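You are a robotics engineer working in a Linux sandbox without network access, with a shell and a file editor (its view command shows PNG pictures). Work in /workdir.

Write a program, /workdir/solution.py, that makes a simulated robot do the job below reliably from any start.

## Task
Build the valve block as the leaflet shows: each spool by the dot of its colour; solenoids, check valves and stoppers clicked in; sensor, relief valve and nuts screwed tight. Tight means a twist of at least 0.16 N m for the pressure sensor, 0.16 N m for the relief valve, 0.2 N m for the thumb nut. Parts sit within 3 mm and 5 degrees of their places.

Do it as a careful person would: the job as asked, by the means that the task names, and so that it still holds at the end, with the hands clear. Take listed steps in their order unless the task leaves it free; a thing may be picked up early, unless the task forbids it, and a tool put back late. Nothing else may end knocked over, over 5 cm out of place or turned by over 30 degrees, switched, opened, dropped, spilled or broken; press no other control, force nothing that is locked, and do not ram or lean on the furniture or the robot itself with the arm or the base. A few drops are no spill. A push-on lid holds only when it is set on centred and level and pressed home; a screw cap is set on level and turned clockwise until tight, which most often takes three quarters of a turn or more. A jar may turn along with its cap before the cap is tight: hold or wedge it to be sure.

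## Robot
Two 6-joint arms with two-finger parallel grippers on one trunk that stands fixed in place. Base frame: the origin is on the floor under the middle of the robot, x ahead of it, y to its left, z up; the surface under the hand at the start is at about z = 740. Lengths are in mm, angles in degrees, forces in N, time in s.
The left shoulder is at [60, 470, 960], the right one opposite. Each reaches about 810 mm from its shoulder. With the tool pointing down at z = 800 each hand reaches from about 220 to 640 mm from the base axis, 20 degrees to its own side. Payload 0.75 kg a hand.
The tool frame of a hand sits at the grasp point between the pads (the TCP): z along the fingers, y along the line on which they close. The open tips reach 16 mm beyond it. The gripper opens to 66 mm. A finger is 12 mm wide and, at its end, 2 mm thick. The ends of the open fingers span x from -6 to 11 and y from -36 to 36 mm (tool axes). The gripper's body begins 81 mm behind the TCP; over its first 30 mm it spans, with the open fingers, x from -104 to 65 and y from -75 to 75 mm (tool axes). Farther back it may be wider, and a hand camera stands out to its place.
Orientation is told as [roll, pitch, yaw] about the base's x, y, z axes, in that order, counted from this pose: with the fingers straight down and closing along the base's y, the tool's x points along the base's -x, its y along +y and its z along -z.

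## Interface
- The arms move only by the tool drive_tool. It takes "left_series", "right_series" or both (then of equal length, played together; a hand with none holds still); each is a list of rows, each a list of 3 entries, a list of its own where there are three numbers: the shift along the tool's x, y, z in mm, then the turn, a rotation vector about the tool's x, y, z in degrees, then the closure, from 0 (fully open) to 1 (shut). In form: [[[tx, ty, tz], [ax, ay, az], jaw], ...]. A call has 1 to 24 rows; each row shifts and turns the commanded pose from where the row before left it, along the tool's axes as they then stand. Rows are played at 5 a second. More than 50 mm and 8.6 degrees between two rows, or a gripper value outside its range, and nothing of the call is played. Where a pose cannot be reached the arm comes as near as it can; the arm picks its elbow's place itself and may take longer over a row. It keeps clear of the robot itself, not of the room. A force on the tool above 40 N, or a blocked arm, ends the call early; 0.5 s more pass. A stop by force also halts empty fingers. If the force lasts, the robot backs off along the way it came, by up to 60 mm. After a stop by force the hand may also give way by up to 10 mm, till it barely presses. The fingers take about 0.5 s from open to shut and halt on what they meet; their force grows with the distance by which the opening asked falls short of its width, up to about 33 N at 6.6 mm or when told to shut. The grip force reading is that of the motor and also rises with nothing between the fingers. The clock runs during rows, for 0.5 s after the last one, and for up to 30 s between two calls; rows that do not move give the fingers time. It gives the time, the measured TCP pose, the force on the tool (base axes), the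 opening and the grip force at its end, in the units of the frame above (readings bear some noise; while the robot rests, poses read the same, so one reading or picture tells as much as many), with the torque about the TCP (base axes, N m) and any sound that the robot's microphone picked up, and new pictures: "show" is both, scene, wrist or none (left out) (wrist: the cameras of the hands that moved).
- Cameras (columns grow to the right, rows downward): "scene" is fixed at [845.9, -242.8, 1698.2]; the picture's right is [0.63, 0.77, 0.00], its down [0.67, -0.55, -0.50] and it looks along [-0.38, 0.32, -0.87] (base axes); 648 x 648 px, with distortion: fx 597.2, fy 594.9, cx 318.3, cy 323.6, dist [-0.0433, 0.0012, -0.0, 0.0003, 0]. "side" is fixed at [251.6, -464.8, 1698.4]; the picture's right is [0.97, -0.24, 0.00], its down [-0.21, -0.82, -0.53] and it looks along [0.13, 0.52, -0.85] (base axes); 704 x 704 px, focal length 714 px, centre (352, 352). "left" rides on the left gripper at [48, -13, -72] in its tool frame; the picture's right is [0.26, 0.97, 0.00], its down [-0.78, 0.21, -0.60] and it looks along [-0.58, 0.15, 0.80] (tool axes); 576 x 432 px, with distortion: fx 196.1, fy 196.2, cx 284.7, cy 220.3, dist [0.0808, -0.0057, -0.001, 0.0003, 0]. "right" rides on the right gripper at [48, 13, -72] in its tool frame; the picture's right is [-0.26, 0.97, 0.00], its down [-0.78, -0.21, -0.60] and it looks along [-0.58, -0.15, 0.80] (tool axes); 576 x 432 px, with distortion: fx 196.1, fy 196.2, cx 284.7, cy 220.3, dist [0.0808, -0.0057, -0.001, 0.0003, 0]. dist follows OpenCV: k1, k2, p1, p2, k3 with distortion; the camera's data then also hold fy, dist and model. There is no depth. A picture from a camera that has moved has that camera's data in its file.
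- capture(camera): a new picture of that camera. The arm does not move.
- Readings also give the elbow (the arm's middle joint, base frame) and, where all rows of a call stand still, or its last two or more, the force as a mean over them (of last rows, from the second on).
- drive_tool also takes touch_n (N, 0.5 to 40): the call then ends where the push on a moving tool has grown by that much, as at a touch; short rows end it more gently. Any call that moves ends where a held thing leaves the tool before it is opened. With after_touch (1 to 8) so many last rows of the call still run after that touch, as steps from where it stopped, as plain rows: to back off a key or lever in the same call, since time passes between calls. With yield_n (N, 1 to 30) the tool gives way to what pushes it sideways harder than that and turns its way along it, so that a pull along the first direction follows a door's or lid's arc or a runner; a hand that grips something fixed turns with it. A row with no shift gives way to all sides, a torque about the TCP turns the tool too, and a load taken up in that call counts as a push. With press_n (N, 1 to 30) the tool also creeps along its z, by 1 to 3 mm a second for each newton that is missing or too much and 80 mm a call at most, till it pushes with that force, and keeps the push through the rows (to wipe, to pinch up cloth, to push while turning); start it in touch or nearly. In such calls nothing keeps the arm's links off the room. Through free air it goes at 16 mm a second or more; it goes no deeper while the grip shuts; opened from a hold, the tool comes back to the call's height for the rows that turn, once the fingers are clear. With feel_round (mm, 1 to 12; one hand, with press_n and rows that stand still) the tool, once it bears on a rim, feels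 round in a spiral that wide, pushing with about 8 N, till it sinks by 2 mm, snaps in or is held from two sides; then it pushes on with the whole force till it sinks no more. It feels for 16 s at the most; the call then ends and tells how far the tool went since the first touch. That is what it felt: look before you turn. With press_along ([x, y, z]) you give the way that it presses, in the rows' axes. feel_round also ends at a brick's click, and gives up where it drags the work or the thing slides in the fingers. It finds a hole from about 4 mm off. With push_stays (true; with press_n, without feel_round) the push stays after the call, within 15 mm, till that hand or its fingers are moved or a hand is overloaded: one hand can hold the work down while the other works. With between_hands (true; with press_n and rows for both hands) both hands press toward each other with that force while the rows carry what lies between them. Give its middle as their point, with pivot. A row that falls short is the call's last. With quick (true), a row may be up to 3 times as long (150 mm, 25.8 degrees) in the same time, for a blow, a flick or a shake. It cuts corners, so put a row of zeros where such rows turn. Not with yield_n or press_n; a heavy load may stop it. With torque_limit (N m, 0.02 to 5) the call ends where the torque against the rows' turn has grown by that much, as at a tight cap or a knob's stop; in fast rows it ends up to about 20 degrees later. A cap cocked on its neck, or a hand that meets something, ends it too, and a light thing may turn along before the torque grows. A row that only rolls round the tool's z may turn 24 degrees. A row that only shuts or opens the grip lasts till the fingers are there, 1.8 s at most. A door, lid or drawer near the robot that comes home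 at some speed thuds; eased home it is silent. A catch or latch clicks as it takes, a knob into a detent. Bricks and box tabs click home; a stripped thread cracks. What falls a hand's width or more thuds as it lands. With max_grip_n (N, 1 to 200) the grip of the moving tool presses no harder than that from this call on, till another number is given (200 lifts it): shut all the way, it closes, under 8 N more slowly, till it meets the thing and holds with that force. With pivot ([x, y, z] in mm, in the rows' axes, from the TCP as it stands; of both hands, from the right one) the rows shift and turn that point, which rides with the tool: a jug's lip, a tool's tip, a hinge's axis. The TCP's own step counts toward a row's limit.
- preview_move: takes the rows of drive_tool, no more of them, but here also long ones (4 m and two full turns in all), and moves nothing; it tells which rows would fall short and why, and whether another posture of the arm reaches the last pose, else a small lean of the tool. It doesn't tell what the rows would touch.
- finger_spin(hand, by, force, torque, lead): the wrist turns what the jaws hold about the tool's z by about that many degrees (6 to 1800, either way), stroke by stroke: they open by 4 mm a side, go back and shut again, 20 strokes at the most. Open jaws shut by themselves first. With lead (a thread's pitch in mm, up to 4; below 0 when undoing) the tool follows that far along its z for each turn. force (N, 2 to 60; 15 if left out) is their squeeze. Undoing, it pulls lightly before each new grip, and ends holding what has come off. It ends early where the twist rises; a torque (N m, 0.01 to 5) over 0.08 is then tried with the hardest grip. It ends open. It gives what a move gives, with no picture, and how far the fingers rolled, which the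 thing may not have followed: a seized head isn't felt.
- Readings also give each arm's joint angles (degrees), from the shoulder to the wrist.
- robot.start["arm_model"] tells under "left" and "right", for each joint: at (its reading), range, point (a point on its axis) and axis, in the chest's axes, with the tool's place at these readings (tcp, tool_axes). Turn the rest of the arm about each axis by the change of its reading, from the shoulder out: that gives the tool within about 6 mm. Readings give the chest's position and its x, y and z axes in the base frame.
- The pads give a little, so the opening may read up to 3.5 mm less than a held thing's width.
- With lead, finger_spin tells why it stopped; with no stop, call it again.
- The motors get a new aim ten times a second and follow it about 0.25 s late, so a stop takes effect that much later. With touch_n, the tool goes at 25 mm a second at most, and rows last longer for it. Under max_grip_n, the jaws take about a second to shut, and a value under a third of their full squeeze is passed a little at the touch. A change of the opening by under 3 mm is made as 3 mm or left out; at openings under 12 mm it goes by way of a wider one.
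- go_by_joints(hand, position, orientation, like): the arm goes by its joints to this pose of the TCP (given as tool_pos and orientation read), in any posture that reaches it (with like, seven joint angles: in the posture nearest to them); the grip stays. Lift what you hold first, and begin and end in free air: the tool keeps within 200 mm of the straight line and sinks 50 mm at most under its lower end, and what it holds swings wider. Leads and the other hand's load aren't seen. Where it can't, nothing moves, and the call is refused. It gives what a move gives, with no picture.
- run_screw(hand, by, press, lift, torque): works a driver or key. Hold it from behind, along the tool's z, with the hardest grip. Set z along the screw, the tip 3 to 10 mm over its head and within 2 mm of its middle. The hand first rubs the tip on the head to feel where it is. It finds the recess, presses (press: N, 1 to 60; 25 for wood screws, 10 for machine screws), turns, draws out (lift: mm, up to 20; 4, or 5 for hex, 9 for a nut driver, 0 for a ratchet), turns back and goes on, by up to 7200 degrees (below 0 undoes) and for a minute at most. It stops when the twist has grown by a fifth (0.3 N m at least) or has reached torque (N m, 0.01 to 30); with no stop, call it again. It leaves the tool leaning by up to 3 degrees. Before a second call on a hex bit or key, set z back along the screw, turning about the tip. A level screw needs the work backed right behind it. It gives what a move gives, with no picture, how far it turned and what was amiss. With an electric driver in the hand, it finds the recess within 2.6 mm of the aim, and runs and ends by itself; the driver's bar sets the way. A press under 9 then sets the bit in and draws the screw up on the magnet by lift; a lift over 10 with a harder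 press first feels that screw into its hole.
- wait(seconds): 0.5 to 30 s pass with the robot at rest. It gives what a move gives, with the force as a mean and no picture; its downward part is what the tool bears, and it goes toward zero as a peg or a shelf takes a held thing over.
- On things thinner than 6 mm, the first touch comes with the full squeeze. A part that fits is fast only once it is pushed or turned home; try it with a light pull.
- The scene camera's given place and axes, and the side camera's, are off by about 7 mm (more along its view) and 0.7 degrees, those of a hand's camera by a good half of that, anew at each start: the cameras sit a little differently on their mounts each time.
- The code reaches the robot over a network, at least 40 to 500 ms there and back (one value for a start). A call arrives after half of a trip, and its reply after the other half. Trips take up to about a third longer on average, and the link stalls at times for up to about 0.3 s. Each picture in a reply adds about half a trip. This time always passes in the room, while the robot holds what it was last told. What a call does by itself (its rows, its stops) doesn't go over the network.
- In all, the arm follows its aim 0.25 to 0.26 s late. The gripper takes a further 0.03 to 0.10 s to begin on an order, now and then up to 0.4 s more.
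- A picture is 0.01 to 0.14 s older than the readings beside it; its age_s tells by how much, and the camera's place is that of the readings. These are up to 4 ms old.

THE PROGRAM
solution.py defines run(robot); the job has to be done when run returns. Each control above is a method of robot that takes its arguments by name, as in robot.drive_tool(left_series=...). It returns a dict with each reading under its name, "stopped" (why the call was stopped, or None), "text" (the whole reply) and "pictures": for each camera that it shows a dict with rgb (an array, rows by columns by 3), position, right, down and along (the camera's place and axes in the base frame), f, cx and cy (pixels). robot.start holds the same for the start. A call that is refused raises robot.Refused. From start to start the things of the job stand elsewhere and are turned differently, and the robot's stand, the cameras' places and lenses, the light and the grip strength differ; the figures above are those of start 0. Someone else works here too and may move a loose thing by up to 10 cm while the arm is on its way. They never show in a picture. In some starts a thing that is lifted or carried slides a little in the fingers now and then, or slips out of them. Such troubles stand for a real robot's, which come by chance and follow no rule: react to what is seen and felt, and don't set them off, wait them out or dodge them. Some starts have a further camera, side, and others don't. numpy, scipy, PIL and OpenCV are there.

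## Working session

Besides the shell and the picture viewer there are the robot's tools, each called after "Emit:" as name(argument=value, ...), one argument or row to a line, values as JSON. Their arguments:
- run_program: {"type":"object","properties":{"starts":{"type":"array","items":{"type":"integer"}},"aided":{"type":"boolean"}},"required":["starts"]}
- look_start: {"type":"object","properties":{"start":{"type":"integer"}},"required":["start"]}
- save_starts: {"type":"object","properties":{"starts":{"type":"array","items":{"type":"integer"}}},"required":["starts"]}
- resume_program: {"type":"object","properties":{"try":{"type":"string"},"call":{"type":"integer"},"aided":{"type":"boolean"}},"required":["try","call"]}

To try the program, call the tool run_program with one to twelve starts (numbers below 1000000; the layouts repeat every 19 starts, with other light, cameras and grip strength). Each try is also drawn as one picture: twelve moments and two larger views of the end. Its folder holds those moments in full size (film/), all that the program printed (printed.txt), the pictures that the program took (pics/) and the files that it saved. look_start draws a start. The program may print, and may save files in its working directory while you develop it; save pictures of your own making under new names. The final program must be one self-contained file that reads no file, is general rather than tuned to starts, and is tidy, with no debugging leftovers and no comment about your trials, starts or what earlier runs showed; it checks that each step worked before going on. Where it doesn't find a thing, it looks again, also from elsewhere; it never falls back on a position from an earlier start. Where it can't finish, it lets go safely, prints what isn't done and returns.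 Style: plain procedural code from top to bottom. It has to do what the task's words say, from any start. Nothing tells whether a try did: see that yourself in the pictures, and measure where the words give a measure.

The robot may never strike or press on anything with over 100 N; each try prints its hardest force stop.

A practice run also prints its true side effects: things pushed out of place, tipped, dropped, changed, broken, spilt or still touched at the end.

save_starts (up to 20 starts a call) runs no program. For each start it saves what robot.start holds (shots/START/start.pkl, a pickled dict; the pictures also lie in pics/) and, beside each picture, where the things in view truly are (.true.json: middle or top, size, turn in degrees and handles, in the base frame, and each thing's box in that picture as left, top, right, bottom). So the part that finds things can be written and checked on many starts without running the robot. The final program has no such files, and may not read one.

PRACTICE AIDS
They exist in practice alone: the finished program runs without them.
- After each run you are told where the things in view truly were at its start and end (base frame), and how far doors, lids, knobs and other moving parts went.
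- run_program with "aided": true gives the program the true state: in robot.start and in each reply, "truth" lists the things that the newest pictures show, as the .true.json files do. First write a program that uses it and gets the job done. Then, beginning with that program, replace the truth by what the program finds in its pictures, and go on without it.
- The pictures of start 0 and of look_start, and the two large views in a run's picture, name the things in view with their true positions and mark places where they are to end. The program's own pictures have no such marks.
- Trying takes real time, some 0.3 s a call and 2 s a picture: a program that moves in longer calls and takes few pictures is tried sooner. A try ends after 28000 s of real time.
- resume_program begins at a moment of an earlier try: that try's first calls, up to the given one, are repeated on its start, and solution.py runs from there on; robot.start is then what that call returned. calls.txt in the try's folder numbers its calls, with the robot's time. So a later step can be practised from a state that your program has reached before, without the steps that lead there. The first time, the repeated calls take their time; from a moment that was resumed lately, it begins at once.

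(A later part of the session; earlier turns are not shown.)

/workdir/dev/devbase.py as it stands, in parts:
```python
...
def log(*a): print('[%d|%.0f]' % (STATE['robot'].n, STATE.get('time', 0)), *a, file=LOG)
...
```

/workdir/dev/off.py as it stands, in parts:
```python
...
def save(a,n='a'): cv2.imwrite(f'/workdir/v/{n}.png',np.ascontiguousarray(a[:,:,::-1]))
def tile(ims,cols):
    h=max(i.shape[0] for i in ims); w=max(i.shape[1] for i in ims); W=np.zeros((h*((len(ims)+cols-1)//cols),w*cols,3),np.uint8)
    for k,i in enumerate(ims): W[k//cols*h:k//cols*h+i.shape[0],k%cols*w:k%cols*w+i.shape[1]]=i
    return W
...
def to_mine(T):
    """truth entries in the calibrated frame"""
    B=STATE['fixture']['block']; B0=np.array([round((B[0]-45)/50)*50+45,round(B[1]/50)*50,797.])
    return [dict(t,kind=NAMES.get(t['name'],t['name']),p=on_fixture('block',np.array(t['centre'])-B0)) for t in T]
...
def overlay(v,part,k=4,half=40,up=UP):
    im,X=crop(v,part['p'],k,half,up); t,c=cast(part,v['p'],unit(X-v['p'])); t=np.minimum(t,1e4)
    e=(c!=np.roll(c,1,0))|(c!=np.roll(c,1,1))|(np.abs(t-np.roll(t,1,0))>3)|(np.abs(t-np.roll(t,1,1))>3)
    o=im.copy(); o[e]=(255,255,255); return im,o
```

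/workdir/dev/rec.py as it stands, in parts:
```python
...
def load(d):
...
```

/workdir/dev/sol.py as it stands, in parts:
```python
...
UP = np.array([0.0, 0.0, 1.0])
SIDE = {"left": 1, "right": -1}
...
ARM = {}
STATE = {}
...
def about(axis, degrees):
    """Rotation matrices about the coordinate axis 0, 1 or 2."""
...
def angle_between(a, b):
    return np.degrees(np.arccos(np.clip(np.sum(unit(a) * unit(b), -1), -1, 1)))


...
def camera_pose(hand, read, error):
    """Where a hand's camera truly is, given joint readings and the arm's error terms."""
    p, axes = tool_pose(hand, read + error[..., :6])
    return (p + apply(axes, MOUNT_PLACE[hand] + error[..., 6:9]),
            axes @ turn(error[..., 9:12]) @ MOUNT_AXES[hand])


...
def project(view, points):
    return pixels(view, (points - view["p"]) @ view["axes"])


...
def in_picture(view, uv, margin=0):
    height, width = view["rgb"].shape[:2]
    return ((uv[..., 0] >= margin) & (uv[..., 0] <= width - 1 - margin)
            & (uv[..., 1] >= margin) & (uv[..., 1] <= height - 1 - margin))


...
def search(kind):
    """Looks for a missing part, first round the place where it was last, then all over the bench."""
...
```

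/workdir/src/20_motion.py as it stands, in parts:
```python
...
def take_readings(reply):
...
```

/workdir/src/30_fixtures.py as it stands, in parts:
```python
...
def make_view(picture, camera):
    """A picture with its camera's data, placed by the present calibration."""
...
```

Emit:
run_program(
  starts=[0,2,6,12,13,16],
  aided=true,
)

```text
start 0: the program ran to its end; ended at 2209 s after 910 calls; force stops 4, the hardest at 48 N; side effects: none; picture: runs/021_start0/film.png
truly, at the start (base frame, mm): red spool middle [460.0, 346.0, 768.0], turned -90.0 degrees; blue spool middle [609.0, 486.0, 764.0], turned -44.0 degrees; red spool middle [485.0, 253.0, 764.0], turned -166.0 degrees; blue spool middle [460.0, 404.0, 768.0], turned -90.0 degrees; oil strainer middle [553.0, 138.0, 763.0], turned -94.0 degrees; retaining strap middle [320.0, 100.0, 758.0], turned -90.0 degrees; shift solenoid middle [675.0, 340.0, 754.0], turned -20.0 degrees; shift solenoid middle [277.0, 328.0, 754.0], turned 5.0 degrees; shift solenoid middle [353.0, 258.0, 754.0], turned 97.0 degrees; shift solenoid middle [597.0, 97.0, 754.0], turned -82.0 degrees; check valve middle [363.0, -65.0, 748.0], turned -12.0 degrees; port stopper middle [542.0, 52.0, 751.0], turned -148.0 degrees; thumb nut middle [305.0, -83.0, 753.0], turned -144.0 degrees; check valve middle [357.0, -234.0, 748.0], turned -83.0 degrees; port stopper middle [344.0, -133.0, 751.0], turned -49.0 degrees; thumb nut middle [351.0, -300.0, 753.0], turned -10.0 degrees
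truly, at the end (base frame, mm): red spool middle [467.0, 78.0, 784.0], turned -121.0 degrees; blue spool middle [467.0, 34.0, 784.0], turned -96.0 degrees; red spool middle [467.0, 166.0, 784.0], turned 135.0 degrees; blue spool middle [467.0, 122.0, 784.0], turned -120.0 degrees; oil strainer middle [417.0, 190.0, 784.0], turned -91.0 degrees; retaining strap middle [467.0, 100.0, 840.0], turned -90.0 degrees; shift solenoid middle [467.0, 166.0, 820.0], turned 101.0 degrees; shift solenoid middle [467.0, 122.0, 820.0], turned -38.0 degrees; shift solenoid middle [467.0, 34.0, 820.0], turned 103.0 degrees; shift solenoid middle [467.0, 78.0, 820.0], turned 153.0 degrees; check valve middle [417.0, 154.0, 793.0], turned -133.0 degrees; port stopper middle [417.0, 82.0, 798.0], turned 69.0 degrees; thumb nut middle [467.0, 4.0, 857.0], turned 173.0 degrees; check valve middle [417.0, 46.0, 794.0], turned -129.0 degrees; port stopper middle [417.0, 118.0, 798.0], turned 19.0 degrees; thumb nut middle [467.0, 196.0, 857.0], turned 97.0 degrees
Trying again: the fingers missed the stopper
Trying again: the arm was stopped on its way: stopped in row 5 (left hand): the held thing left the tool; the commanded pose is now the measured one
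Trying again: the arm was stopped on its way: stopped in row 12 (left hand): the held thing left the tool; the commanded pose is now the measured one
Trying again: the check valve did not go in
Trying again: the check valve did not go in
Trying again: the arm was stopped on its way: stopped in row 9 (right hand): the held thing left the tool; the commanded pose is now the measured one
Trying again: the check valve did not go in
Trying again: the arm was stopped on its way: stopped in row 3 (left hand): the arm was blocked; the commanded pose is now the measured one
Trying again: the arm was stopped on its way: stopped in row 4 (left hand): the arm was blocked; the commanded pose is now the measured one
Trying again: the arm was stopped on its way: stopped in row 4 (left hand): the arm was blocked; the commanded pose is now the measured one
Trying again: the check valve slipped in the fingers
Trying again: the check valve did not go in
Trying again: the check valve did not go in
Trying again: the fingers missed the stopper
Trying again: the fingers missed the stopper
Trying again: the stopper did not go in
Trying again: the fingers missed the stopper
Trying again: the stopper did not go in
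The valve block is built.

start 2: the program ran to its end; ended at 1752 s after 716 calls; force stops 0; side effects: vb check0 on the floor; picture: runs/021_start2/film.png
truly, at the start (base frame, mm): red spool middle [377.0, 124.0, 764.0], turned -147.0 degrees; blue spool middle [346.0, 316.0, 764.0], turned -95.0 degrees; red spool middle [362.0, 9.0, 764.0], turned -95.0 degrees; blue spool middle [277.0, 120.0, 764.0], turned 116.0 degrees; oil strainer middle [277.0, -314.0, 763.0], turned 135.0 degrees; retaining strap middle [320.0, -100.0, 758.0], turned -90.0 degrees; shift solenoid middle [539.0, 329.0, 754.0], turned 47.0 degrees; shift solenoid middle [329.0, 134.0, 754.0], turned 102.0 degrees; shift solenoid middle [598.0, -138.0, 754.0], turned 9.0 degrees; shift solenoid middle [556.0, -43.0, 754.0], turned -116.0 degrees; check valve middle [371.0, -250.0, 748.0], turned -98.0 degrees; port stopper middle [319.0, -362.0, 751.0], turned 158.0 degrees; thumb nut middle [489.0, -444.0, 769.0], turned 170.0 degrees; check valve middle [304.0, -244.0, 748.0], turned 11.0 degrees; port stopper middle [362.0, -425.0, 751.0], turned 135.0 degrees; thumb nut middle [519.0, -496.0, 769.0], turned 130.0 degrees
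truly, at the end (base frame, mm): red spool middle [467.0, -34.0, 784.0], turned -163.0 degrees; blue spool middle [467.0, -166.0, 784.0], turned 35.0 degrees; red spool middle [467.0, -122.0, 784.0], turned -114.0 degrees; blue spool middle [467.0, -78.0, 784.0], turned 99.0 degrees; oil strainer middle [417.0, -10.0, 784.0], turned 179.0 degrees; retaining strap middle [467.0, -100.0, 840.0], turned -90.0 degrees; shift solenoid middle [467.0, -78.0, 820.0], turned -118.0 degrees; shift solenoid middle [467.0, -34.0, 820.0], turned 85.0 degrees; shift solenoid middle [467.0, -166.0, 820.0], turned 108.0 degrees; shift solenoid middle [467.0, -122.0, 820.0], turned 61.0 degrees; check valve middle [354.0, -69.0, 8.0], turned 135.0 degrees; port stopper middle [319.0, -362.0, 751.0], turned 158.0 degrees; thumb nut middle [467.0, -4.0, 857.0], turned -165.0 degrees; check valve middle [417.0, -154.0, 793.0], turned 144.0 degrees; port stopper middle [362.0, -425.0, 751.0], turned 135.0 degrees; thumb nut middle [467.0, -196.0, 857.0], turned 147.0 degrees
Trying again: the blue spool did not go in
Trying again: the check valve did not go in
Trying again: the arm was stopped on its way: stopped in row 4 (right hand): the held thing left the tool; the commanded pose is now the measured one
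Not done: check valve, stopper, stopper

start 6: the program ran to its end; ended at 1705 s after 725 calls; force stops 1, the hardest at 40 N; side effects: none; picture: runs/021_start6/film.png
truly, at the start (base frame, mm): red spool middle [353.0, 356.0, 764.0], turned -17.0 degrees; blue spool middle [372.0, 556.0, 764.0], turned -135.0 degrees; red spool middle [388.0, 295.0, 764.0], turned -86.0 degrees; blue spool middle [361.0, 409.0, 764.0], turned 171.0 degrees; oil strainer middle [590.0, -241.0, 763.0], turned 7.0 degrees; retaining strap middle [320.0, 100.0, 758.0], turned -90.0 degrees; shift solenoid middle [367.0, 231.0, 754.0], turned 88.0 degrees; shift solenoid middle [581.0, 360.0, 754.0], turned -48.0 degrees; shift solenoid middle [584.0, 302.0, 754.0], turned -31.0 degrees; shift solenoid middle [314.0, 284.0, 754.0], turned 77.0 degrees; check valve middle [458.0, -130.0, 759.0], turned -90.0 degrees; port stopper middle [338.0, -223.0, 751.0], turned -70.0 degrees; thumb nut middle [396.0, -126.0, 753.0], turned -20.0 degrees; check valve middle [416.0, -214.0, 748.0], turned -135.0 degrees; port stopper middle [702.0, -274.0, 751.0], turned -106.0 degrees; thumb nut middle [555.0, -338.0, 753.0], turned 18.0 degrees
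truly, at the end (base frame, mm): red spool middle [467.0, 78.0, 784.0], turned -39.0 degrees; blue spool middle [467.0, 122.0, 784.0], turned 174.0 degrees; oil strainer middle [417.0, 190.0, 784.0], turned -19.0 degrees; retaining strap middle [467.0, 100.0, 840.0], turned -90.0 degrees; shift solenoid middle [467.0, 78.0, 820.0], turned -159.0 degrees; shift solenoid middle [467.0, 166.0, 820.0], turned 135.0 degrees; shift solenoid middle [467.0, 122.0, 820.0], turned 161.0 degrees; shift solenoid middle [467.0, 34.0, 820.0], turned 66.0 degrees; check valve middle [417.0, 154.0, 794.0], turned -168.0 degrees; port stopper middle [417.0, 118.0, 798.0], turned 1.0 degrees; thumb nut middle [467.0, 4.0, 857.0], turned -36.0 degrees; check valve middle [417.0, 46.0, 794.0], turned 178.0 degrees; port stopper middle [417.0, 82.0, 798.0], turned -70.0 degrees; thumb nut middle [467.0, 196.0, 857.0], turned 93.0 degrees; pressure sensor middle [417.0, 190.0, 815.0], turned -120.0 degrees; relief valve middle [417.0, 10.0, 803.0], turned 32.0 degrees
Trying again: the nut did not go in
Trying again: the relief valve did not go in
Trying again: the check valve did not go in
Trying again: the arm was stopped on its way: stopped in row 3 (left hand): the arm was blocked; the commanded pose is now the measured one
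Trying again: the arm was stopped on its way: stopped in row 5 (left hand): the arm was blocked; the commanded pose is now the measured one
Trying again: the arm was stopped on its way: stopped in row 4 (left hand): the arm was blocked; the commanded pose is now the measured one
Trying again: the arm was stopped on its way: stopped in row 4 (left hand): the arm was blocked; the commanded pose is now the measured one
Trying again: the arm was stopped on its way: stopped in row 5 (left hand): the arm was blocked; the commanded pose is now the measured one
Trying again: the fingers missed the stopper
Trying again: the fingers missed the stopper
Trying again: the fingers missed the stopper
Trying again: the stopper did not go in
Trying again: the fingers missed the stopper
Trying again: the fingers missed the stopper
Trying again: the fingers missed the stopper
Trying again: the fingers missed the stopper
The valve block is built.

start 12: the program ran to its end; ended at 1898 s after 725 calls; force stops 4, the hardest at 41 N; side effects: none; picture: runs/021_start12/film.png
truly, at the start (base frame, mm): red spool middle [289.0, 297.0, 764.0], turned 126.0 degrees; blue spool middle [391.0, 477.0, 764.0], turned -18.0 degrees; red spool middle [459.0, 253.0, 764.0], turned -22.0 degrees; blue spool middle [364.0, 396.0, 764.0], turned 58.0 degrees; oil strainer middle [395.0, -103.0, 763.0], turned 3.0 degrees; retaining strap middle [320.0, 100.0, 758.0], turned -90.0 degrees; shift solenoid middle [381.0, 326.0, 754.0], turned -176.0 degrees; shift solenoid middle [288.0, 437.0, 754.0], turned 73.0 degrees; shift solenoid middle [621.0, 363.0, 754.0], turned -129.0 degrees; shift solenoid middle [545.0, 103.0, 754.0], turned -106.0 degrees; check valve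 middle [374.0, -57.0, 748.0], turned -71.0 degrees; port stopper middle [264.0, -59.0, 751.0], turned 146.0 degrees; thumb nut middle [416.0, -158.0, 753.0], turned -120.0 degrees; check valve middle [318.0, -125.0, 748.0], turned -151.0 degrees; port stopper middle [361.0, -278.0, 751.0], turned -162.0 degrees; thumb nut middle [559.0, -291.0, 754.0], turned 106.0 degrees
truly, at the end (base frame, mm): red spool middle [467.0, 166.0, 784.0], turned 83.0 degrees; blue spool middle [467.0, 122.0, 784.0], turned -57.0 degrees; red spool middle [467.0, 78.0, 784.0], turned -67.0 degrees; blue spool middle [467.0, 34.0, 784.0], turned -16.0 degrees; oil strainer middle [417.0, 190.0, 784.0], turned 138.0 degrees; retaining strap middle [467.0, 100.0, 840.0], turned -90.0 degrees; shift solenoid middle [467.0, 166.0, 820.0], turned 101.0 degrees; shift solenoid middle [467.0, 122.0, 820.0], turned -129.0 degrees; shift solenoid middle [467.0, 34.0, 820.0], turned 69.0 degrees; shift solenoid middle [467.0, 78.0, 820.0], turned 102.0 degrees; check valve middle [417.0, 154.0, 794.0], turned -105.0 degrees; port stopper middle [264.0, -59.0, 751.0], turned 146.0 degrees; thumb nut middle [467.0, 4.0, 857.0], turned -90.0 degrees; check valve middle [442.0, 573.0, 748.0], turned -180.0 degrees; port stopper middle [361.0, -278.0, 751.0], turned -162.0 degrees; thumb nut middle [467.0, 196.0, 857.0], turned 174.0 degrees
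Trying again: the red spool did not go in
Trying again: the check valve did not go in
Trying again: the arm was stopped on its way: stopped in row 5 (right hand): the arm was blocked; the commanded pose is now the measured one
Trying again: the check valve did not go in
Trying again: the check valve did not go in
Trying again: the check valve did not go in
Trying again: the check valve did not go in
Trying again: the check valve did not go in
Trying again: the arm was stopped on its way: stopped in row 3 (left hand): the arm was blocked; the commanded pose is now the measured one
Trying again: the arm was stopped on its way: stopped in row 5 (left hand): the arm was blocked; the commanded pose is now the measured one
Trying again: the arm was stopped on its way: stopped in row 4 (left hand): the arm was blocked; the commanded pose is now the measured one
Trying again: the arm was stopped on its way: stopped in row 4 (left hand): the arm was blocked; the commanded pose is now the measured one
Trying again: the arm was stopped on its way: stopped in row 5 (left hand): the arm was blocked; the commanded pose is now the measured one
Trying again: the arm was stopped on its way: stopped in row 4 (left hand): the arm was blocked; the commanded pose is now the measured one
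Not done: check valve, stopper, stopper

start 13: the program ran to its end; ended at 1986 s after 910 calls; force stops 9, the hardest at 47 N; side effects: none; picture: runs/021_start13/film.png
truly, at the start (base frame, mm): red spool middle [275.0, 31.0, 764.0], turned -162.0 degrees; blue spool middle [426.0, 191.0, 764.0], turned -174.0 degrees; red spool middle [271.0, -99.0, 764.0], turned -114.0 degrees; blue spool middle [274.0, 91.0, 764.0], turned -143.0 degrees; oil strainer middle [566.0, -171.0, 763.0], turned 45.0 degrees; retaining strap middle [320.0, -200.0, 758.0], turned -90.0 degrees; shift solenoid middle [373.0, 259.0, 754.0], turned -98.0 degrees; shift solenoid middle [638.0, 138.0, 754.0], turned 136.0 degrees; shift solenoid middle [280.0, -30.0, 754.0], turned 140.0 degrees; shift solenoid middle [337.0, 48.0, 754.0], turned -40.0 degrees; check valve middle [286.0, -348.0, 748.0], turned -92.0 degrees; port stopper middle [275.0, -443.0, 751.0], turned -170.0 degrees; thumb nut middle [580.0, -388.0, 753.0], turned 4.0 degrees; check valve middle [268.0, -507.0, 748.0], turned -23.0 degrees; port stopper middle [354.0, -452.0, 751.0], turned 126.0 degrees; thumb nut middle [607.0, -321.0, 753.0], turned -130.0 degrees
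truly, at the end (base frame, mm): red spool middle [467.0, -222.0, 784.0], turned 160.0 degrees; blue spool middle [467.0, -266.0, 784.0], turned -23.0 degrees; red spool middle [467.0, -134.0, 784.0], turned -90.0 degrees; blue spool middle [467.0, -178.0, 784.0], turned -175.0 degrees; oil strainer middle [417.0, -110.0, 784.0], turned 53.0 degrees; retaining strap middle [467.0, -200.0, 840.0], turned -90.0 degrees; shift solenoid middle [467.0, -134.0, 820.0], turned 100.0 degrees; shift solenoid middle [467.0, -222.0, 820.0], turned -50.0 degrees; shift solenoid middle [467.0, -266.0, 820.0], turned -79.0 degrees; shift solenoid middle [467.0, -178.0, 820.0], turned 63.0 degrees; check valve middle [417.0, -254.0, 794.0], turned 117.0 degrees; port stopper middle [417.0, -182.0, 798.0], turned -26.0 degrees; thumb nut middle [467.0, -296.0, 857.0], turned 0.0 degrees; check valve middle [417.0, -146.0, 794.0], turned 167.0 degrees; port stopper middle [417.0, -218.0, 798.0], turned -67.0 degrees; thumb nut middle [467.0, -104.0, 857.0], turned -119.0 degrees
Trying again: the fingers did not get down beside the solenoid
Trying again: the fingers did not get down beside the solenoid
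Trying again: the fingers did not get down beside the solenoid
Trying again: the fingers did not get down beside the solenoid
Trying again: the fingers did not get down beside the solenoid
Trying again: the check valve did not go in
Trying again: the check valve did not go in
Trying again: the check valve did not go in
Trying again: the check valve did not go in
Trying again: the check valve did not go in
Trying again: the check valve did not go in
Trying again: the check valve did not go in
Trying again: the check valve did not go in
Trying again: the stopper did not go in
Trying again: the fingers missed the stopper
Trying again: the fingers missed the stopper
Trying again: the fingers missed the stopper
Trying again: the fingers missed the stopper
The valve block is built.

start 16: the program ran to its end; ended at 1612 s after 665 calls; force stops 6, the hardest at 52 N; side effects: none; picture: runs/021_start16/film.png
truly, at the start (base frame, mm): red spool middle [460.0, 146.0, 768.0], turned -90.0 degrees; blue spool middle [580.0, 283.0, 764.0], turned -119.0 degrees; red spool middle [456.0, 53.0, 764.0], turned -7.0 degrees; blue spool middle [367.0, 205.0, 764.0], turned 15.0 degrees; oil strainer middle [551.0, -167.0, 763.0], turned 162.0 degrees; retaining strap middle [320.0, -100.0, 758.0], turned -90.0 degrees; shift solenoid middle [612.0, 149.0, 754.0], turned -107.0 degrees; shift solenoid middle [348.0, 145.0, 754.0], turned 97.0 degrees; shift solenoid middle [588.0, 43.0, 754.0], turned -62.0 degrees; shift solenoid middle [572.0, -47.0, 754.0], turned 49.0 degrees; check valve middle [293.0, -253.0, 748.0], turned 121.0 degrees; port stopper middle [326.0, -393.0, 751.0], turned 109.0 degrees; thumb nut middle [487.0, -225.0,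 765.0], turned 72.0 degrees; check valve middle [380.0, -294.0, 748.0], turned 71.0 degrees; port stopper middle [425.0, -548.0, 751.0], turned 178.0 degrees; thumb nut middle [568.0, -255.0, 753.0], turned 170.0 degrees
truly, at the end (base frame, mm): red spool middle [467.0, -34.0, 784.0], turned -143.0 degrees; blue spool middle [467.0, -78.0, 784.0], turned -174.0 degrees; red spool middle [467.0, -122.0, 784.0], turned -5.0 degrees; blue spool middle [467.0, -166.0, 784.0], turned -136.0 degrees; oil strainer middle [417.0, -10.0, 784.0], turned 131.0 degrees; retaining strap middle [467.0, -100.0, 840.0], turned -90.0 degrees; shift solenoid middle [467.0, -34.0, 820.0], turned 26.0 degrees; shift solenoid middle [467.0, -78.0, 820.0], turned 143.0 degrees; shift solenoid middle [467.0, -166.0, 820.0], turned -76.0 degrees; shift solenoid middle [467.0, -122.0, 820.0], turned -99.0 degrees; check valve middle [417.0, -154.0, 794.0], turned 85.0 degrees; port stopper middle [326.0, -393.0, 751.0], turned 109.0 degrees; thumb nut middle [467.0, -4.0, 857.0], turned 13.0 degrees; check valve middle [442.0, 381.0, 748.0], turned 170.0 degrees; port stopper middle [425.0, -548.0, 751.0], turned 178.0 degrees; thumb nut middle [467.0, -196.0, 857.0], turned 166.0 degrees
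ose is now the measured one
Trying again: the check valve did not go in
Trying again: the check valve did not go in
Trying again: the check valve did not go in
Trying again: the arm was stopped on its way: stopped in row 3 (right hand): the arm was blocked; the commanded pose is now the measured one
Trying again: the arm was stopped on its way: stopped in row 5 (right hand): the arm was blocked; the commanded pose is now the measured one
Trying again: the arm was stopped on its way: stopped in row 4 (right hand): the arm was blocked; the commanded pose is now the measured one
Trying again: the arm was stopped on its way: stopped in row 4 (right hand): the arm was blocked; the commanded pose is now the measured one
Trying again: the arm was stopped on its way: stopped in row 4 (right hand): the arm was blocked; the commanded pose is now the measured one
Trying again: the arm was stopped on its way: stopped in row 4 (right hand): the arm was blocked; the commanded pose is now the measured one
Trying again: the arm was stopped on its way: stopped in row 4 (right hand): the arm was blocked; the commanded pose is now the measured one
Trying again: the arm was stopped on its way: stopped in row 4 (right hand): the arm was blocked; the commanded pose is now the measured one
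Trying again: the arm was stopped on its way: stopped in row 4 (right hand): the arm was blocked; the commanded pose is now the measured one
Trying again: the arm was stopped on its way: stopped in row 4 (right hand): the arm was blocked; the commanded pose is now the measured one
Trying again: the arm was stopped on its way: stopped in row 4 (right hand): the arm was blocked; the commanded pose is now the measured one
Trying again: the arm was stopped on its way: stopped in row 4 (right hand): the arm was blocked; the commanded pose is now the measured one
Trying again: the arm was stopped on its way: stopped in row 4 (right hand): the arm was blocked; the commanded pose is now the measured one
Trying again: the arm was stopped on its way: stopped in row 4 (right hand): the arm was blocked; the commanded pose is now the measured one
Trying again: the arm was stopped on its way: stopped in row 4 (right hand): the arm was blocked; the commanded pose is now the measured one
Trying again: the arm was stopped on its way: stopped in row 4 (right hand): the arm was blocked; the commanded pose is now the measured one
Trying again: the check valve did not go in
Not done: check valve, stopper, stopper
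```

```bash
cd /workdir; sort -k2 -n /tmp/mem.txt | tail -1; for s in 0 2 6 12 13 16; do echo $s $(grep " rss" runs/021_start$s/log.txt | head -1 | cut -c1-20) $(tail -2 runs/021_start$s/log.txt | cut -c1-400); grep "] do_step\|] fetch_early" runs/021_start$s/log.txt | sed 's/^\[[0-9]*|\([0-9]*\)\].*/\1/' | tr '\n' ' '; echo; done
```

```text
02:19:38 1290 2693 0.27
0 [31|132] rss 224 {66 [910|2209] END rss 228 {'survey': 26, 'review': 11, 'look_before': 36, 'take_up': 3, 'put_down': 2, 'fetch_early': 10, 'best_move': 24, 'lead_in': 1, 'put_in': 6, 'do_step': 80, 'search': 2, 'turning_grasp': 1, 'screw_tight': 3, 'feel_for_hole': 0} cpu 117
132 217 281 357 626 660 1006 1041 1176 1283 1848 
2 [32|146] rss 231 {66 [716|1752] END rss 231 {'survey': 25, 'fetch_early': 3, 'best_move': 19, 'review': 7, 'look_before': 23, 'take_up': 2, 'lead_in': 0, 'put_in': 4, 'do_step': 61, 'put_down': 1, 'feel_for_hole': 0, 'turning_grasp': 1, 'screw_tight': 3, 'search': 7, 'inspect': 1} cpu 90
146 146 242 366 614 649 946 981 1100 1210 
6 [33|144] rss 229 {66 [725|1705] END rss 229 {'survey': 26, 'fetch_early': 2, 'best_move': 17, 'review': 7, 'look_before': 24, 'take_up': 2, 'lead_in': 1, 'put_in': 5, 'do_step': 60, 'feel_for_hole': 0, 'turning_grasp': 1, 'screw_tight': 3, 'put_down': 1, 'inspect': 1, 'search': 2} cpu 89
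144 144 224 300 465 499 830 929 1040 1220 1402 
12 [30|142] rss 225 {66 [725|1898] END rss 225 {'survey': 26, 'fetch_early': 1, 'best_move': 22, 'review': 6, 'look_before': 23, 'take_up': 2, 'lead_in': 1, 'put_in': 5, 'put_down': 2, 'do_step': 66, 'turning_grasp': 1, 'screw_tight': 3, 'feel_for_hole': 0} cpu 93
142 142 290 369 593 631 995 1032 1159 1273 
13 [31|134] rss 230 {66 [910|1986] END rss 230 {'survey': 26, 'fetch_early': 1, 'best_move': 28, 'review': 10, 'look_before': 36, 'take_up': 3, 'lead_in': 1, 'put_in': 6, 'do_step': 84, 'put_down': 2, 'turning_grasp': 1, 'screw_tight': 3, 'feel_for_hole': 0} cpu 112
134 134 212 309 675 706 935 968 1101 1198 1768 
16 [32|139] rss 228 {66 [665|1612] END rss 228 {'survey': 24, 'fetch_early': 1, 'best_move': 14, 'review': 5, 'look_before': 19, 'take_up': 2, 'lead_in': 1, 'put_in': 5, 'do_step': 57, 'put_down': 2, 'search': 1, 'turning_grasp': 1, 'screw_tight': 3, 'feel_for_hole': 0} cpu 84
139 139 236 314 612 647 963 995 1145 1248 
```

```bash
cd /workdir; awk '/put_in [a-z]* <check valve/{f=1;n++} f&&n<=2{print} /TROUBLE|SEATED/{f=0}' runs/021_start12/log.txt | cut -c1-190; grep -h "take_up <[a-z]* check" runs/021_start12/log.txt | head -4
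```

```text
[489|1303]  put_in right <check valve 414,153,795 t0 y0> -0.7,0.7,0.0
[490|1309]   . r 22 -35.5,50.7,57.7 m -2.0,2.4,-1.8 F -2,-3,1 T0.04 w15.6    PIC e -2.0,-1.4,-2.2 t2 y-132
[491|1311]   . r 6 -32.9,48.3,39.4 m 0.6,-0.0,0.9 F 0,0,2 T-0.04 w15.6     e -1.7,-2.0,-3.0 t1 y-133
[491|1311]   lead_in right check valve 408.1,146.8,831.0
[492|1313]    . r 4 -31.8,49.5,33.1 m 1.7,1.2,5.6 F 0,-2,3 T0.00 w15.6     e -1.9,-2.3,-2.7 t1 y-132
[493|1314]    . r 3 -31.9,49.0,28.7 m 1.6,0.6,1.3 F 1,1,8 T-0.05 w15.6     e -1.7,-1.8,-2.3 t3 y-131
[494|1316]    . r 4 -31.4,50.9,20.7 m 2.1,2.6,5.9 F -4,-7,16 T-0.02 w15.6     e -2.3,-2.8,-2.3 t1 y-129
[495|1318]    . r 3 -32.0,49.7,20.2 m 1.6,1.6,3.9 F 3,7,20 T0.04 w15.6     e -1.6,-1.6,-1.9 t1 y-128
[496|1320]    . r 5 -32.0,49.2,18.0 m 1.7,1.1,2.1 F 2,5,26 T-0.06 w15.6     e -1.7,-1.1,0.4 t2 y-127
[497|1321]    . r 4 -31.6,49.3,17.7 m 1.9,0.9,3.7 F -1,-2,34 T0.18 w15.6     e -2.0,-1.0,0.7 t2 y-127
[498|1323]    . r 5 -32.1,49.3,17.7 m 1.5,1.0,4.1 F 3,6,37 T0.06 w15.6     e -1.6,-1.2,0.6 t2 y-127
[498|1323]    = lead_in False 
[499|1326]   . r 9 -31.3,50.5,22.1 m 0.7,1.2,-37.4 F 2,3,-2 T0.00 w15.6 stopped in row 5 (right hand): the arm was blocked; the commanded pose is now the measured    e -2.7,-2.8,0.0 t3 y-124
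[500|1327]   . r 0 -31.3,50.3,22.3 m 0.7,1.0,-37.2 F 1,2,-3 T-0.01 w15.6     e -2.6,-2.5,-0.2 t2 y-124
[500|1327]   TROUBLE the check valve did not go in
[518|1374]  put_in left <check valve 414,153,795 t0 y0> 0.7,-0.7,-0.0
[519|1380]   . l 20 -32.6,49.0,51.6 m 0.8,0.6,-1.2 F -1,1,1 T0.02 w15.6    PIC e 2.2,1.3,-0.8 t9 y-124
[520|1382]   . l 6 -32.9,47.7,32.4 m 0.6,-0.8,0.5 F -0,2,1 T0.00 w15.6     e 1.4,1.8,-1.5 t9 y-124
[521|1384]   . l 7 -33.9,47.5,33.1 m -0.5,-1.0,1.2 F -0,2,-0 T0.03 w15.6     e 1.5,2.0,-1.2 t9 y-124
[522|1387]   . l 7 -32.7,48.7,31.1 m 0.7,0.3,-0.8 F -2,3,2 T0.00 w15.6     e 1.3,1.7,-1.2 t9 y-124
[522|1387]   lead_in left check valve 408.2,146.9,824.4
[523|1388]    . l 4 -31.9,48.4,27.0 m 1.5,-0.1,6.1 F -4,4,8 T0.05 w15.6     e 1.4,1.1,-1.2 t9 y-124
[524|1390]    . l 3 -33.7,48.4,22.2 m -0.2,-0.1,1.3 F -4,4,10 T-0.02 w15.6     e 1.2,1.0,-1.4 t9 y-124
[525|1392]    . l 4 -32.5,48.4,17.1 m 1.0,-0.1,8.8 F -5,4,20 T0.09 w16.0     e 0.8,0.9,3.6 t10 y-123
[526|1393]    . l 3 -32.3,48.8,14.1 m 1.1,0.3,1.1 F -2,3,23 T0.03 w15.6     e 0.8,0.5,6.6 t10 y-123
[527|1395]    . l 3 -32.3,48.6,12.1 m 1.3,0.1,2.1 F -2,2,28 T0.09 w15.6     e 0.7,0.7,8.6 t10 y-123
[528|1396]    . l 3 -31.9,48.6,9.6 m 1.5,0.1,1.4 F -5,6,36 T0.00 w15.6     e 0.3,0.8,11.1 t10 y-123
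[529|1398]    . l 3 -31.9,48.6,9.7 m 1.7,-0.1,3.0 F -3,0,39 T0.26 w15.6     e 0.3,0.8,11.0 t10 y-123
[529|1398]    = lead_in False 
[530|1401]   . l 7 -26.6,33.8,108.6 m 5.4,-14.9,55.7 F 2,-2,-2 T-0.04 w15.6     e 0.6,2.0,10.6 t7 y-124
[530|1401]   TROUBLE the check valve did not go in
[483|1292]  take_up <right check valve 313,-125,749 b-53 cost 3/7 -> seat 414,153,795>
[513|1364]  take_up <left check valve 342,-109,751 b60 cost 1/6 -> seat 414,153,795>
[545|1453]  take_up <right check valve 371,-59,749 b-90* cost 6/24 -> table 343,-111,748>
[559|1488]  take_up <left check valve 343,-111,749 b-60 cost 2/8 -> seat 414,153,795>
```

```bash
cd /workdir; cat > seg.py <<'EOF'
import sys,re
# seg.py run start pattern [before] [max]: prints the lines before each match, from the last look_before/put_in on
L=open(f'runs/{sys.argv[1]}_start{sys.argv[2]}/log.txt').read().split('\n'); pat=sys.argv[3]; nb=int(sys.argv[4]) if len(sys.argv)>4 else 10; mx=sys.argv[5] if len(sys.argv)>5 else '0:2'
hits=[i for i,l in enumerate(L) if re.search(pat,l)]; a,b=map(int,mx.split(':'))
for i in hits[a:b]:
    for l in L[max(i-nb,0):i+1]: print(re.sub(r' +',' ',l).replace('; the commanded pose is now the measured','').replace('stopped in row','stop')[:170])
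    print()
EOF
python3 seg.py 021 6 "missed the stopper" 13 0:3; grep -h "measure <stopper" runs/021_start*/log.txt | sed 's/.*measure //' | cut -c1-90 | awk 'NR%2==0' | head -40
```

```text
[595|1416] . r 0 -105.5,-315.6,10.2 m 0.6,0.5,0.6 F 1,1,-1 T0.00 w65.6 
[596|1421] . r 21 -112.8,-322.0,14.8 m -0.2,-0.6,-1.3 F 2,1,-1 T0.03 w65.6 PIC 
[596|1421] review [3] 334.8,-227.6,750.7
[596|1421] measure <stopper 335,-228,751 t0 y0 sh0.63 sn0.99> 3 e 1.0,0.2,0.1 t0 y-70
[596|1421] = look_before True 
[596|1421] take_up <right stopper 335,-228,751 b-23 cost 1/3 -> seat 419,77,798>
[597|1424] . r 6 -112.9,-323.0,-12.8 m -0.3,-1.7,-1.0 F -0,-1,1 T-0.01 w23.6 
[598|1426] . r 7 -111.9,-320.0,-11.6 m 0.7,1.3,0.2 F 1,-0,0 T0.02 w23.6 
[599|1427] . r 5 -111.6,-319.0,-27.5 m 0.9,2.2,1.2 F -1,-2,1 T0.01 w23.6 
[600|1428] . r 1 -112.1,-319.6,-29.4 m 0.5,1.6,0.5 F -1,-1,1 T0.01 w23.6 
[601|1429] . r 3 -112.7,-320.3,-29.9 m -0.2,0.9,0.0 F -2,-2,2 T0.03 w19.2 
[602|1430] . r 2 -112.6,-320.1,-30.4 m -0.0,1.1,-0.4 F -1,-1,1 T-0.01 w26.4 
[603|1432] . r 6 -114.0,-318.3,14.1 m -1.2,1.8,-0.5 F 1,0,-1 T-0.02 w26.4 
[603|1432] TROUBLE the fingers missed the stopper

[604|1434] . r 0 -113.5,-317.4,14.4 m -0.7,2.6,-0.2 F 1,1,-0 T0.00 w26.4 
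[605|1438] . r 16 -64.0,-376.7,-12.9 m 1.5,0.7,2.4 F -1,-1,1 T0.06 w66.0 PIC 
[606|1441] . r 14 -106.7,-314.4,12.3 m -0.1,1.2,0.7 F -2,-1,1 T-0.03 w66.0 PIC 
[606|1441] review [2] 334.8,-227.5,750.8
[606|1441] measure <stopper 335,-229,751 t180 y-180 sh0.53 sn1.00> 2 e -0.5,0.3,0.4 t0 y-60
[606|1441] measure <stopper 335,-228,751 t0 y0 sh0.60 sn0.98> 2 e 0.2,-0.0,0.3 t0 y-60
[606|1441] = look_before True 
[606|1441] take_up <right stopper 335,-228,751 b38 cost 2/4 -> seat 420,113,798>
[607|1444] . r 6 -107.1,-315.5,-15.4 m -0.4,0.8,1.3 F -2,-2,1 T0.10 w23.8 
[608|1445] . r 5 -106.6,-315.2,-33.2 m 0.1,1.2,0.4 F -2,-3,1 T0.00 w23.8 
[609|1446] . r 3 -106.1,-314.7,-33.6 m 0.6,1.7,0.1 F -1,-0,3 T0.01 w19.4 
[610|1448] . r 2 -105.9,-314.4,-33.5 m 0.8,1.9,0.2 F -2,-2,1 T-0.02 w26.4 
[611|1450] . r 6 -108.0,-315.9,8.8 m -2.1,-1.5,-2.6 F 2,1,-2 T-0.03 w26.4 
[611|1450] TROUBLE the fingers missed the stopper

[612|1451] . r 0 -107.8,-315.7,9.1 m -1.9,-1.3,-2.4 F 2,0,-0 T0.01 w26.4 
[613|1455] . r 17 -143.4,-312.3,25.2 m -0.9,0.0,-1.1 F 2,2,-2 T0.00 w66.0 PIC 
[614|1458] . r 10 -111.6,-317.9,15.1 m 1.2,0.3,-0.0 F -1,-2,2 T0.05 w66.0 PIC 
[614|1458] review [2] 334.7,-228.3,750.6
[614|1458] measure <stopper 335,-227,751 t0 y0 sh0.61 sn1.08> 2 e 0.7,-0.4,-0.2 t0 y-59
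[614|1458] = look_before True 
[614|1458] take_up <right stopper 335,-227,751 b-45 cost 5/7 -> seat 420,113,798>
[615|1460] . r 6 -111.2,-317.3,-12.0 m 1.1,-0.5,0.4 F -1,-2,2 T0.01 w23.6 
[616|1462] . r 5 -111.5,-316.7,-28.4 m 1.0,0.1,1.1 F -2,-2,0 T0.06 w23.6 
[617|1462] . r 1 -111.7,-317.0,-30.4 m 0.9,-0.0,0.1 F -1,-0,-0 T0.03 w23.6 
[618|1464] . r 3 -112.3,-317.8,-30.4 m 0.3,-0.8,0.1 F -0,-2,2 T0.01 w19.6 
[619|1465] . r 2 -112.6,-317.1,-31.6 m -0.0,-0.1,-1.1 F -1,1,0 T-0.01 w26.4 
[620|1467] . r 6 -112.9,-316.7,11.9 m -0.2,0.2,-1.6 F 2,3,-0 T0.02 w26.4 
[620|1467] TROUBLE the fingers missed the stopper

<stopper 548,54,751 t0 y0 sh0.66 sn1.03> 3 e -1.6,0.2,-0.3 t0 y-148
<stopper 546,54,751 t180 y-180 sh0.59 sn1.03> 3 e 0.0,-0.7,0.4 t0 y-148
<stopper 350,-132,750 t180 y-180 sh0.62 sn1.02> 2 e -0.5,-0.4,0.5 t0 y-49
<stopper 350,-133,751 t0 y0 sh0.61 sn1.08> 1 e -0.8,0.4,0.2 t0 y-49
<stopper 349,-131,751 t180 y-180 sh0.55 sn1.02> 2 e 0.5,-0.9,0.4 t0 y-49
<stopper 350,-135,750 t90 y-54 sh0.46 sn1.01> 3 e -1.1,2.5,0.5 t0 y-49
<stopper 351,-135,749 t99 y-50 sh0.57 sn0.90> 2 e -1.6,2.5,1.6 t0 y-49
<stopper 280,472,750 t90 y91 sh0.62 sn1.03> 3 e 1.1,0.1,-0.4 t90 y1
<stopper 281,471,750 t90 y92 sh0.59 sn0.99> 2 e -0.5,0.9,-0.5 t90 y1
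<stopper 454,580,751 t0 y0 sh0.61 sn0.99> 2 e 0.4,-0.0,-0.2 t0 y-164
<stopper 456,581,753 t12 y68 sh0.54 sn0.96> 2 e 0.7,-0.4,-1.8 t0 y-150
<stopper 348,-132,750 t180 y-180 sh0.60 sn1.06> 2 e 1.7,-0.6,1.4 t0 y-49
<stopper 294,-421,750 t90 y89 sh0.65 sn1.01> 3 e 1.9,-1.0,-0.4 t90 y179
<stopper 296,-14,751 t0 y0 sh0.62 sn0.97> 3 e -0.7,0.7,-0.0 t0 y-43
<stopper 272,-443,751 t0 y0 sh0.58 sn0.98> 2 e -1.0,1.2,-0.4 t0 y-170
<stopper 284,-48,751 t0 y0 sh0.54 sn0.99> 2 e 0.4,-1.0,-0.7 t0 y-109
<stopper 284,-49,751 t180 y-180 sh0.50 sn1.04> 2 e 1.0,-1.6,-0.4 t0 y-109
<stopper 283,-50,751 t0 y0 sh0.48 sn0.98> 2 e 1.3,-0.4,-0.6 t0 y-109
<stopper 352,-452,751 t0 y0 sh0.59 sn0.98> 2 e -1.5,0.9,-0.4 t0 y126
<stopper 351,-453,751 t0 y0 sh0.60 sn0.98> 2 e -1.6,0.5,-0.4 t0 y118
<stopper 321,-362,751 t180 y-180 sh0.56 sn1.00> 2 e -1.9,1.5,-0.1 t0 y158
<stopper 364,-424,751 t0 y0 sh0.53 sn1.00> 3 e -1.8,1.5,-0.1 t0 y135
<stopper 320,-361,751 t0 y0 sh0.50 sn0.99> 2 e -1.6,0.9,-0.0 t0 y158
<stopper 320,-360,750 t0 y0 sh0.56 sn1.01> 3 e -1.6,-0.1,0.0 t0 y158
<stopper 320,-360,751 t0 y0 sh0.44 sn0.84> 2 e -1.4,-0.2,-0.1 t0 y158
<stopper 363,-424,750 t0 y0 sh0.59 sn1.07> 2 e -0.6,1.4,0.0 t0 y135
<stopper 317,-363,750 t90 y-153 sh0.46 sn1.08> 3 e 1.9,2.2,0.2 t0 y158
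<stopper 321,-361,750 t180 y-180 sh0.51 sn1.06> 3 e -2.2,0.6,0.0 t0 y158
<stopper 335,-228,751 t0 y0 sh0.63 sn0.99> 3 e 1.0,0.2,0.1 t0 y-70
<stopper 335,-228,751 t0 y0 sh0.60 sn0.98> 2 e 0.2,-0.0,0.3 t0 y-60
<stopper 335,-229,751 t0 y0 sh0.60 sn0.98> 2 e 0.5,-1.4,0.2 t0 y-51
<stopper 292,-69,751 t0 y0 sh0.56 sn1.04> 2 e 0.5,0.7,-0.1 t0 y-42
<stopper 291,-70,751 t0 y0 sh0.58 sn1.06> 2 e 0.3,1.4,-0.1 t0 y-42
<stopper 290,-70,751 t0 y0 sh0.59 sn1.04> 2 e 1.0,1.2,-0.1 t0 y-44
<stopper 698,-285,751 t0 y0 sh0.56 sn1.05> 3 e 0.6,1.3,0.1 t0 y-106
```

```bash
cd /workdir; cat > cl.py <<'EOF'
from dev.off import *
def close_views(run,s,kind,maxd=200,note=None):
    """views of a run that show a resting truth part of a kind from close; yields view, truth"""
    d=f'runs/{run}_start{s}'; L=load(d); A,S=pickle.load(open(d+'/cal.pkl','rb')); STATE.clear(); ARM.update(A); STATE.update(S)
    for e in L:
        take_readings(e['rep'])
        for c,p in e['rep']['pictures'].items():
            if c not in SIDE or not e['rep'].get('truth'): continue
            cam=camera_pose(c,ARM[c]['read'],ARM[c]['error'])[0]
            for t in to_mine(e['rep']['truth']):
                if t['kind']==kind and np.linalg.norm(t['p']-cam)<maxd and (note is None or note(e['note'],t)):
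                    v=make_view(pic(p),c); v['n']=e['n']; v['note']=e['note']
                    uv=project(v,t['p'])
                    if in_picture(v,uv,20): yield v,t
EOF
cat > t36.py <<'EOF'
from cl import *
ims=[]
for s in (0,13,6):
    for v,t in close_views('021',s,'stopper',150,lambda n,t: not n.get('held') and t['p'][2]<760):
        if t['tilt']==90 or (len(ims)<24 and angle_between(v['p']-t['p'],UP)>40):
            ax=UP if t['tilt']<5 else about(2,t['yaw']+90)@np.array([1.,0,0])
            ims.append((abs(angle_between(v['p']-t['p'],ax)-90),t['tilt'],v,dict(kind='stopper',p=t['p'],axis=ax)))
ims.sort(key=lambda a:a[0]); out=[]
for a,tl,v,p in [i for i in ims if i[1]==90][:4]+[i for i in ims if i[1]<5][:4]:
    print(a,tl,v['n'],np.linalg.norm(v['p']-p['p'])); out+=overlay(v,p,7,18,p['axis'])
save(tile(out,4))
EOF
python3 t36.py
```

```text
10.96251764565217 90 864 149.61962617471616
15.031265827825948 90 868 140.30400668197825
15.13493484825004 90 769 141.15554981474173
15.142732182457706 90 766 139.9704169750561
29.455388215985444 0 667 146.60870576226924
32.9729669106936 0 778 123.72547172753605
37.785115634189694 0 519 136.5942694089311
39.76810385528803 0 613 148.22143251238623
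```

View /workdir/v/a.png

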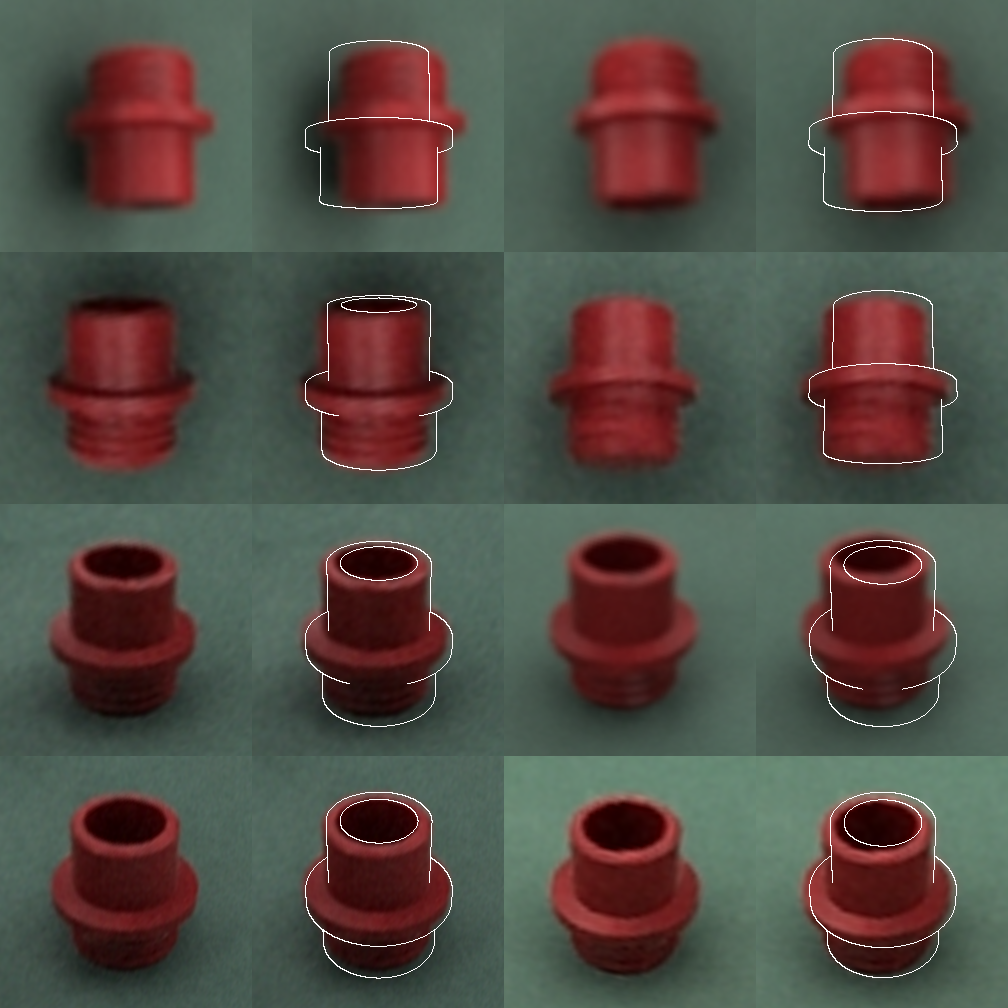

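```bash
cd /workdir; cat > st.py <<'EOF'
import sys,re,glob,numpy as np
from collections import defaultdict
run=sys.argv[1]; M=defaultdict(list); H=defaultdict(list); S=defaultdict(list); F=defaultdict(lambda:[0,0,0]); LB=[0,0]
for f in sorted(glob.glob(f'runs/{run}_start*/log.txt')):
    L=open(f).read().split('\n'); first=False; kind=None
    for i,l in enumerate(L):
        if ' review ' in l: first=True
        m=re.search(r'measure <([a-z ]+) \S+ t(\d+) y(-?\d+) sh(\S+) sn(\S+)> (\d) e (\S+) t(\d+) y(-?\d+)',l)
        if m and first: M[m[1].split()[-1] if 'spool' in m[1] else m[1]].append([float(m[4])]+[float(x) for x in m[7].split(',')]+[int(m[2])-int(m[8])])
        if 'measure' in l: first=False
        if '= look_before' in l: LB['True' in l]+=1
        m=re.search(r'put_in \w+ <([a-z ]+) ',l)
        if m: kind=m[1].split()[-1] if 'spool' in m[1] else m[1]; F[kind][0]+=1
        if ' lead_in ' in l and '=' not in l:
            m=re.search(r' e (\S+) t(\d+)',L[i-1])
            if m: H[kind].append([float(x) for x in m[1].split(',')]+[int(m[2])])
        if re.search(r'\] +feel_for_hole',l): F[kind][1]+=1
        if '= lead_in False' in l: F[kind][2]+=1
        m=re.search(r'SEATED <([a-z ]+) .* sh(\S+) sn(\S+)>',l)
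        if m: S[m[1].split()[-1] if 'spool' in m[1] else m[1]].append((float(m[2]),float(m[3])))
np.set_printoptions(precision=2,suppress=True,linewidth=200)
print('look_before false/true',LB)
for k,a in M.items():
    a=np.array(a); print('%-12s n%3d share p10/50'%(k,len(a)),np.percentile(a[:,0],[10,50]),'xy50/90',np.percentile(np.hypot(a[:,1],a[:,2]),[50,90]),'z',np.percentile(a[:,3],[10,50,90]),'tilt50/90',np.percentile(abs(a[:,4]),[50,90]))
for k,a in H.items():
    a=np.array(a); print('held %-12s n%3d xy50/90/max'%(k,len(a)),np.percentile(np.hypot(a[:,0],a[:,1]),[50,90,100]),'z',np.percentile(a[:,2],[10,50,90]),'tilt',np.percentile(a[:,3],[50,90,100]))
print('tries/feel/fail',dict(F))
for k,a in S.items():
    a=np.array(a); print('seated %-12s'%k,np.percentile(a[:,0],[0,10,50]),np.percentile(a[:,1],[0,50]))
EOF
python3 st.py 021
```

```text
look_before false/true [43, 186]
stopper      n 36 share p10/50 [0.53 0.6 ] xy50/90 [1.16 1.82] z [-0.6  -0.2   0.35] tilt50/90 [  0. 180.]
spool        n 27 share p10/50 [0.29 0.44] xy50/90 [0.94 1.82] z [-0.9 -0.2  0.4] tilt50/90 [0. 0.]
solenoid     n 49 share p10/50 [0.41 0.55] xy50/90 [1.08 2.14] z [-1.34 -0.4   0.42] tilt50/90 [0. 4.]
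strap        n  6 share p10/50 [0.7  0.74] xy50/90 [0.55 0.84] z [-2.65 -2.2  -1.5 ] tilt50/90 [90. 90.]
nut          n 17 share p10/50 [0.6  0.66] xy50/90 [1.2  2.05] z [-0.54 -0.2   0.68] tilt50/90 [0. 0.]
strainer     n  6 share p10/50 [0.43 0.46] xy50/90 [0.49 1.88] z [-0.9  -0.75 -0.25] tilt50/90 [0. 0.]
check valve  n 71 share p10/50 [0.38 0.55] xy50/90 [1.2 2.9] z [-1.  -0.2  3.7] tilt50/90 [ 2. 10.]
held spool        n 26 xy50/90/max [0.66 1.25 1.41] z [-0.45  0.55  2.8 ] tilt [1. 1. 3.]
held solenoid     n 24 xy50/90/max [1.23 2.81 3.68] z [-2.07 -0.65  0.34] tilt [1. 4. 6.]
held strap        n  6 xy50/90/max [0.56 1.06 1.22] z [-2.6 -2.2 -1.8] tilt [0.  0.5 1. ]
held nut          n 13 xy50/90/max [0.85 1.14 1.36] z [-2.8  -0.7   0.22] tilt [0. 1. 1.]
held strainer     n  6 xy50/90/max [0.52 0.66 0.67] z [-1.6  -0.55  0.45] tilt [0. 1. 1.]
held check valve  n 34 xy50/90/max [1.14 2.13 9.34] z [-1.6  -0.7   0.41] tilt [ 2. 10. 94.]
held stopper      n 10 xy50/90/max [1.92 5.98 8.07] z [-3.11 -1.75 -0.55] tilt [ 2.5  9.9 18. ]
tries/feel/fail {'spool': [26, 0, 2], 'solenoid': [25, 2, 0], 'strap': [6, 0, 0], 'nut': [13, 2, 1], 'strainer': [6, 0, 0], 'sensor': [6, 0, 0], 'relief valve': [7, 2, 1], 'check valve': [36, 7, 25], 'stopper': [10, 7, 4]}
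seated spool        [-0.27  0.44  0.59] [0.3  0.39]
seated solenoid     [-0.22 -0.15  0.01] [0.6  0.81]
seated strap        [0.61 0.62 0.64] [0.8  0.81]
seated nut          [0.41 0.5  0.56] [0.8 1. ]
seated strainer     [0.48 0.49 0.65] [0.23 0.23]
seated sensor       [-0.1  -0.08 -0.04] [0.65 0.76]
seated relief valve [0.5  0.52 0.56] [0.89 0.91]
seated check valve  [0.51 0.52 0.59] [0.72 0.82]
seated stopper      [0.46 0.49 0.64] [0.58 0.89]
```

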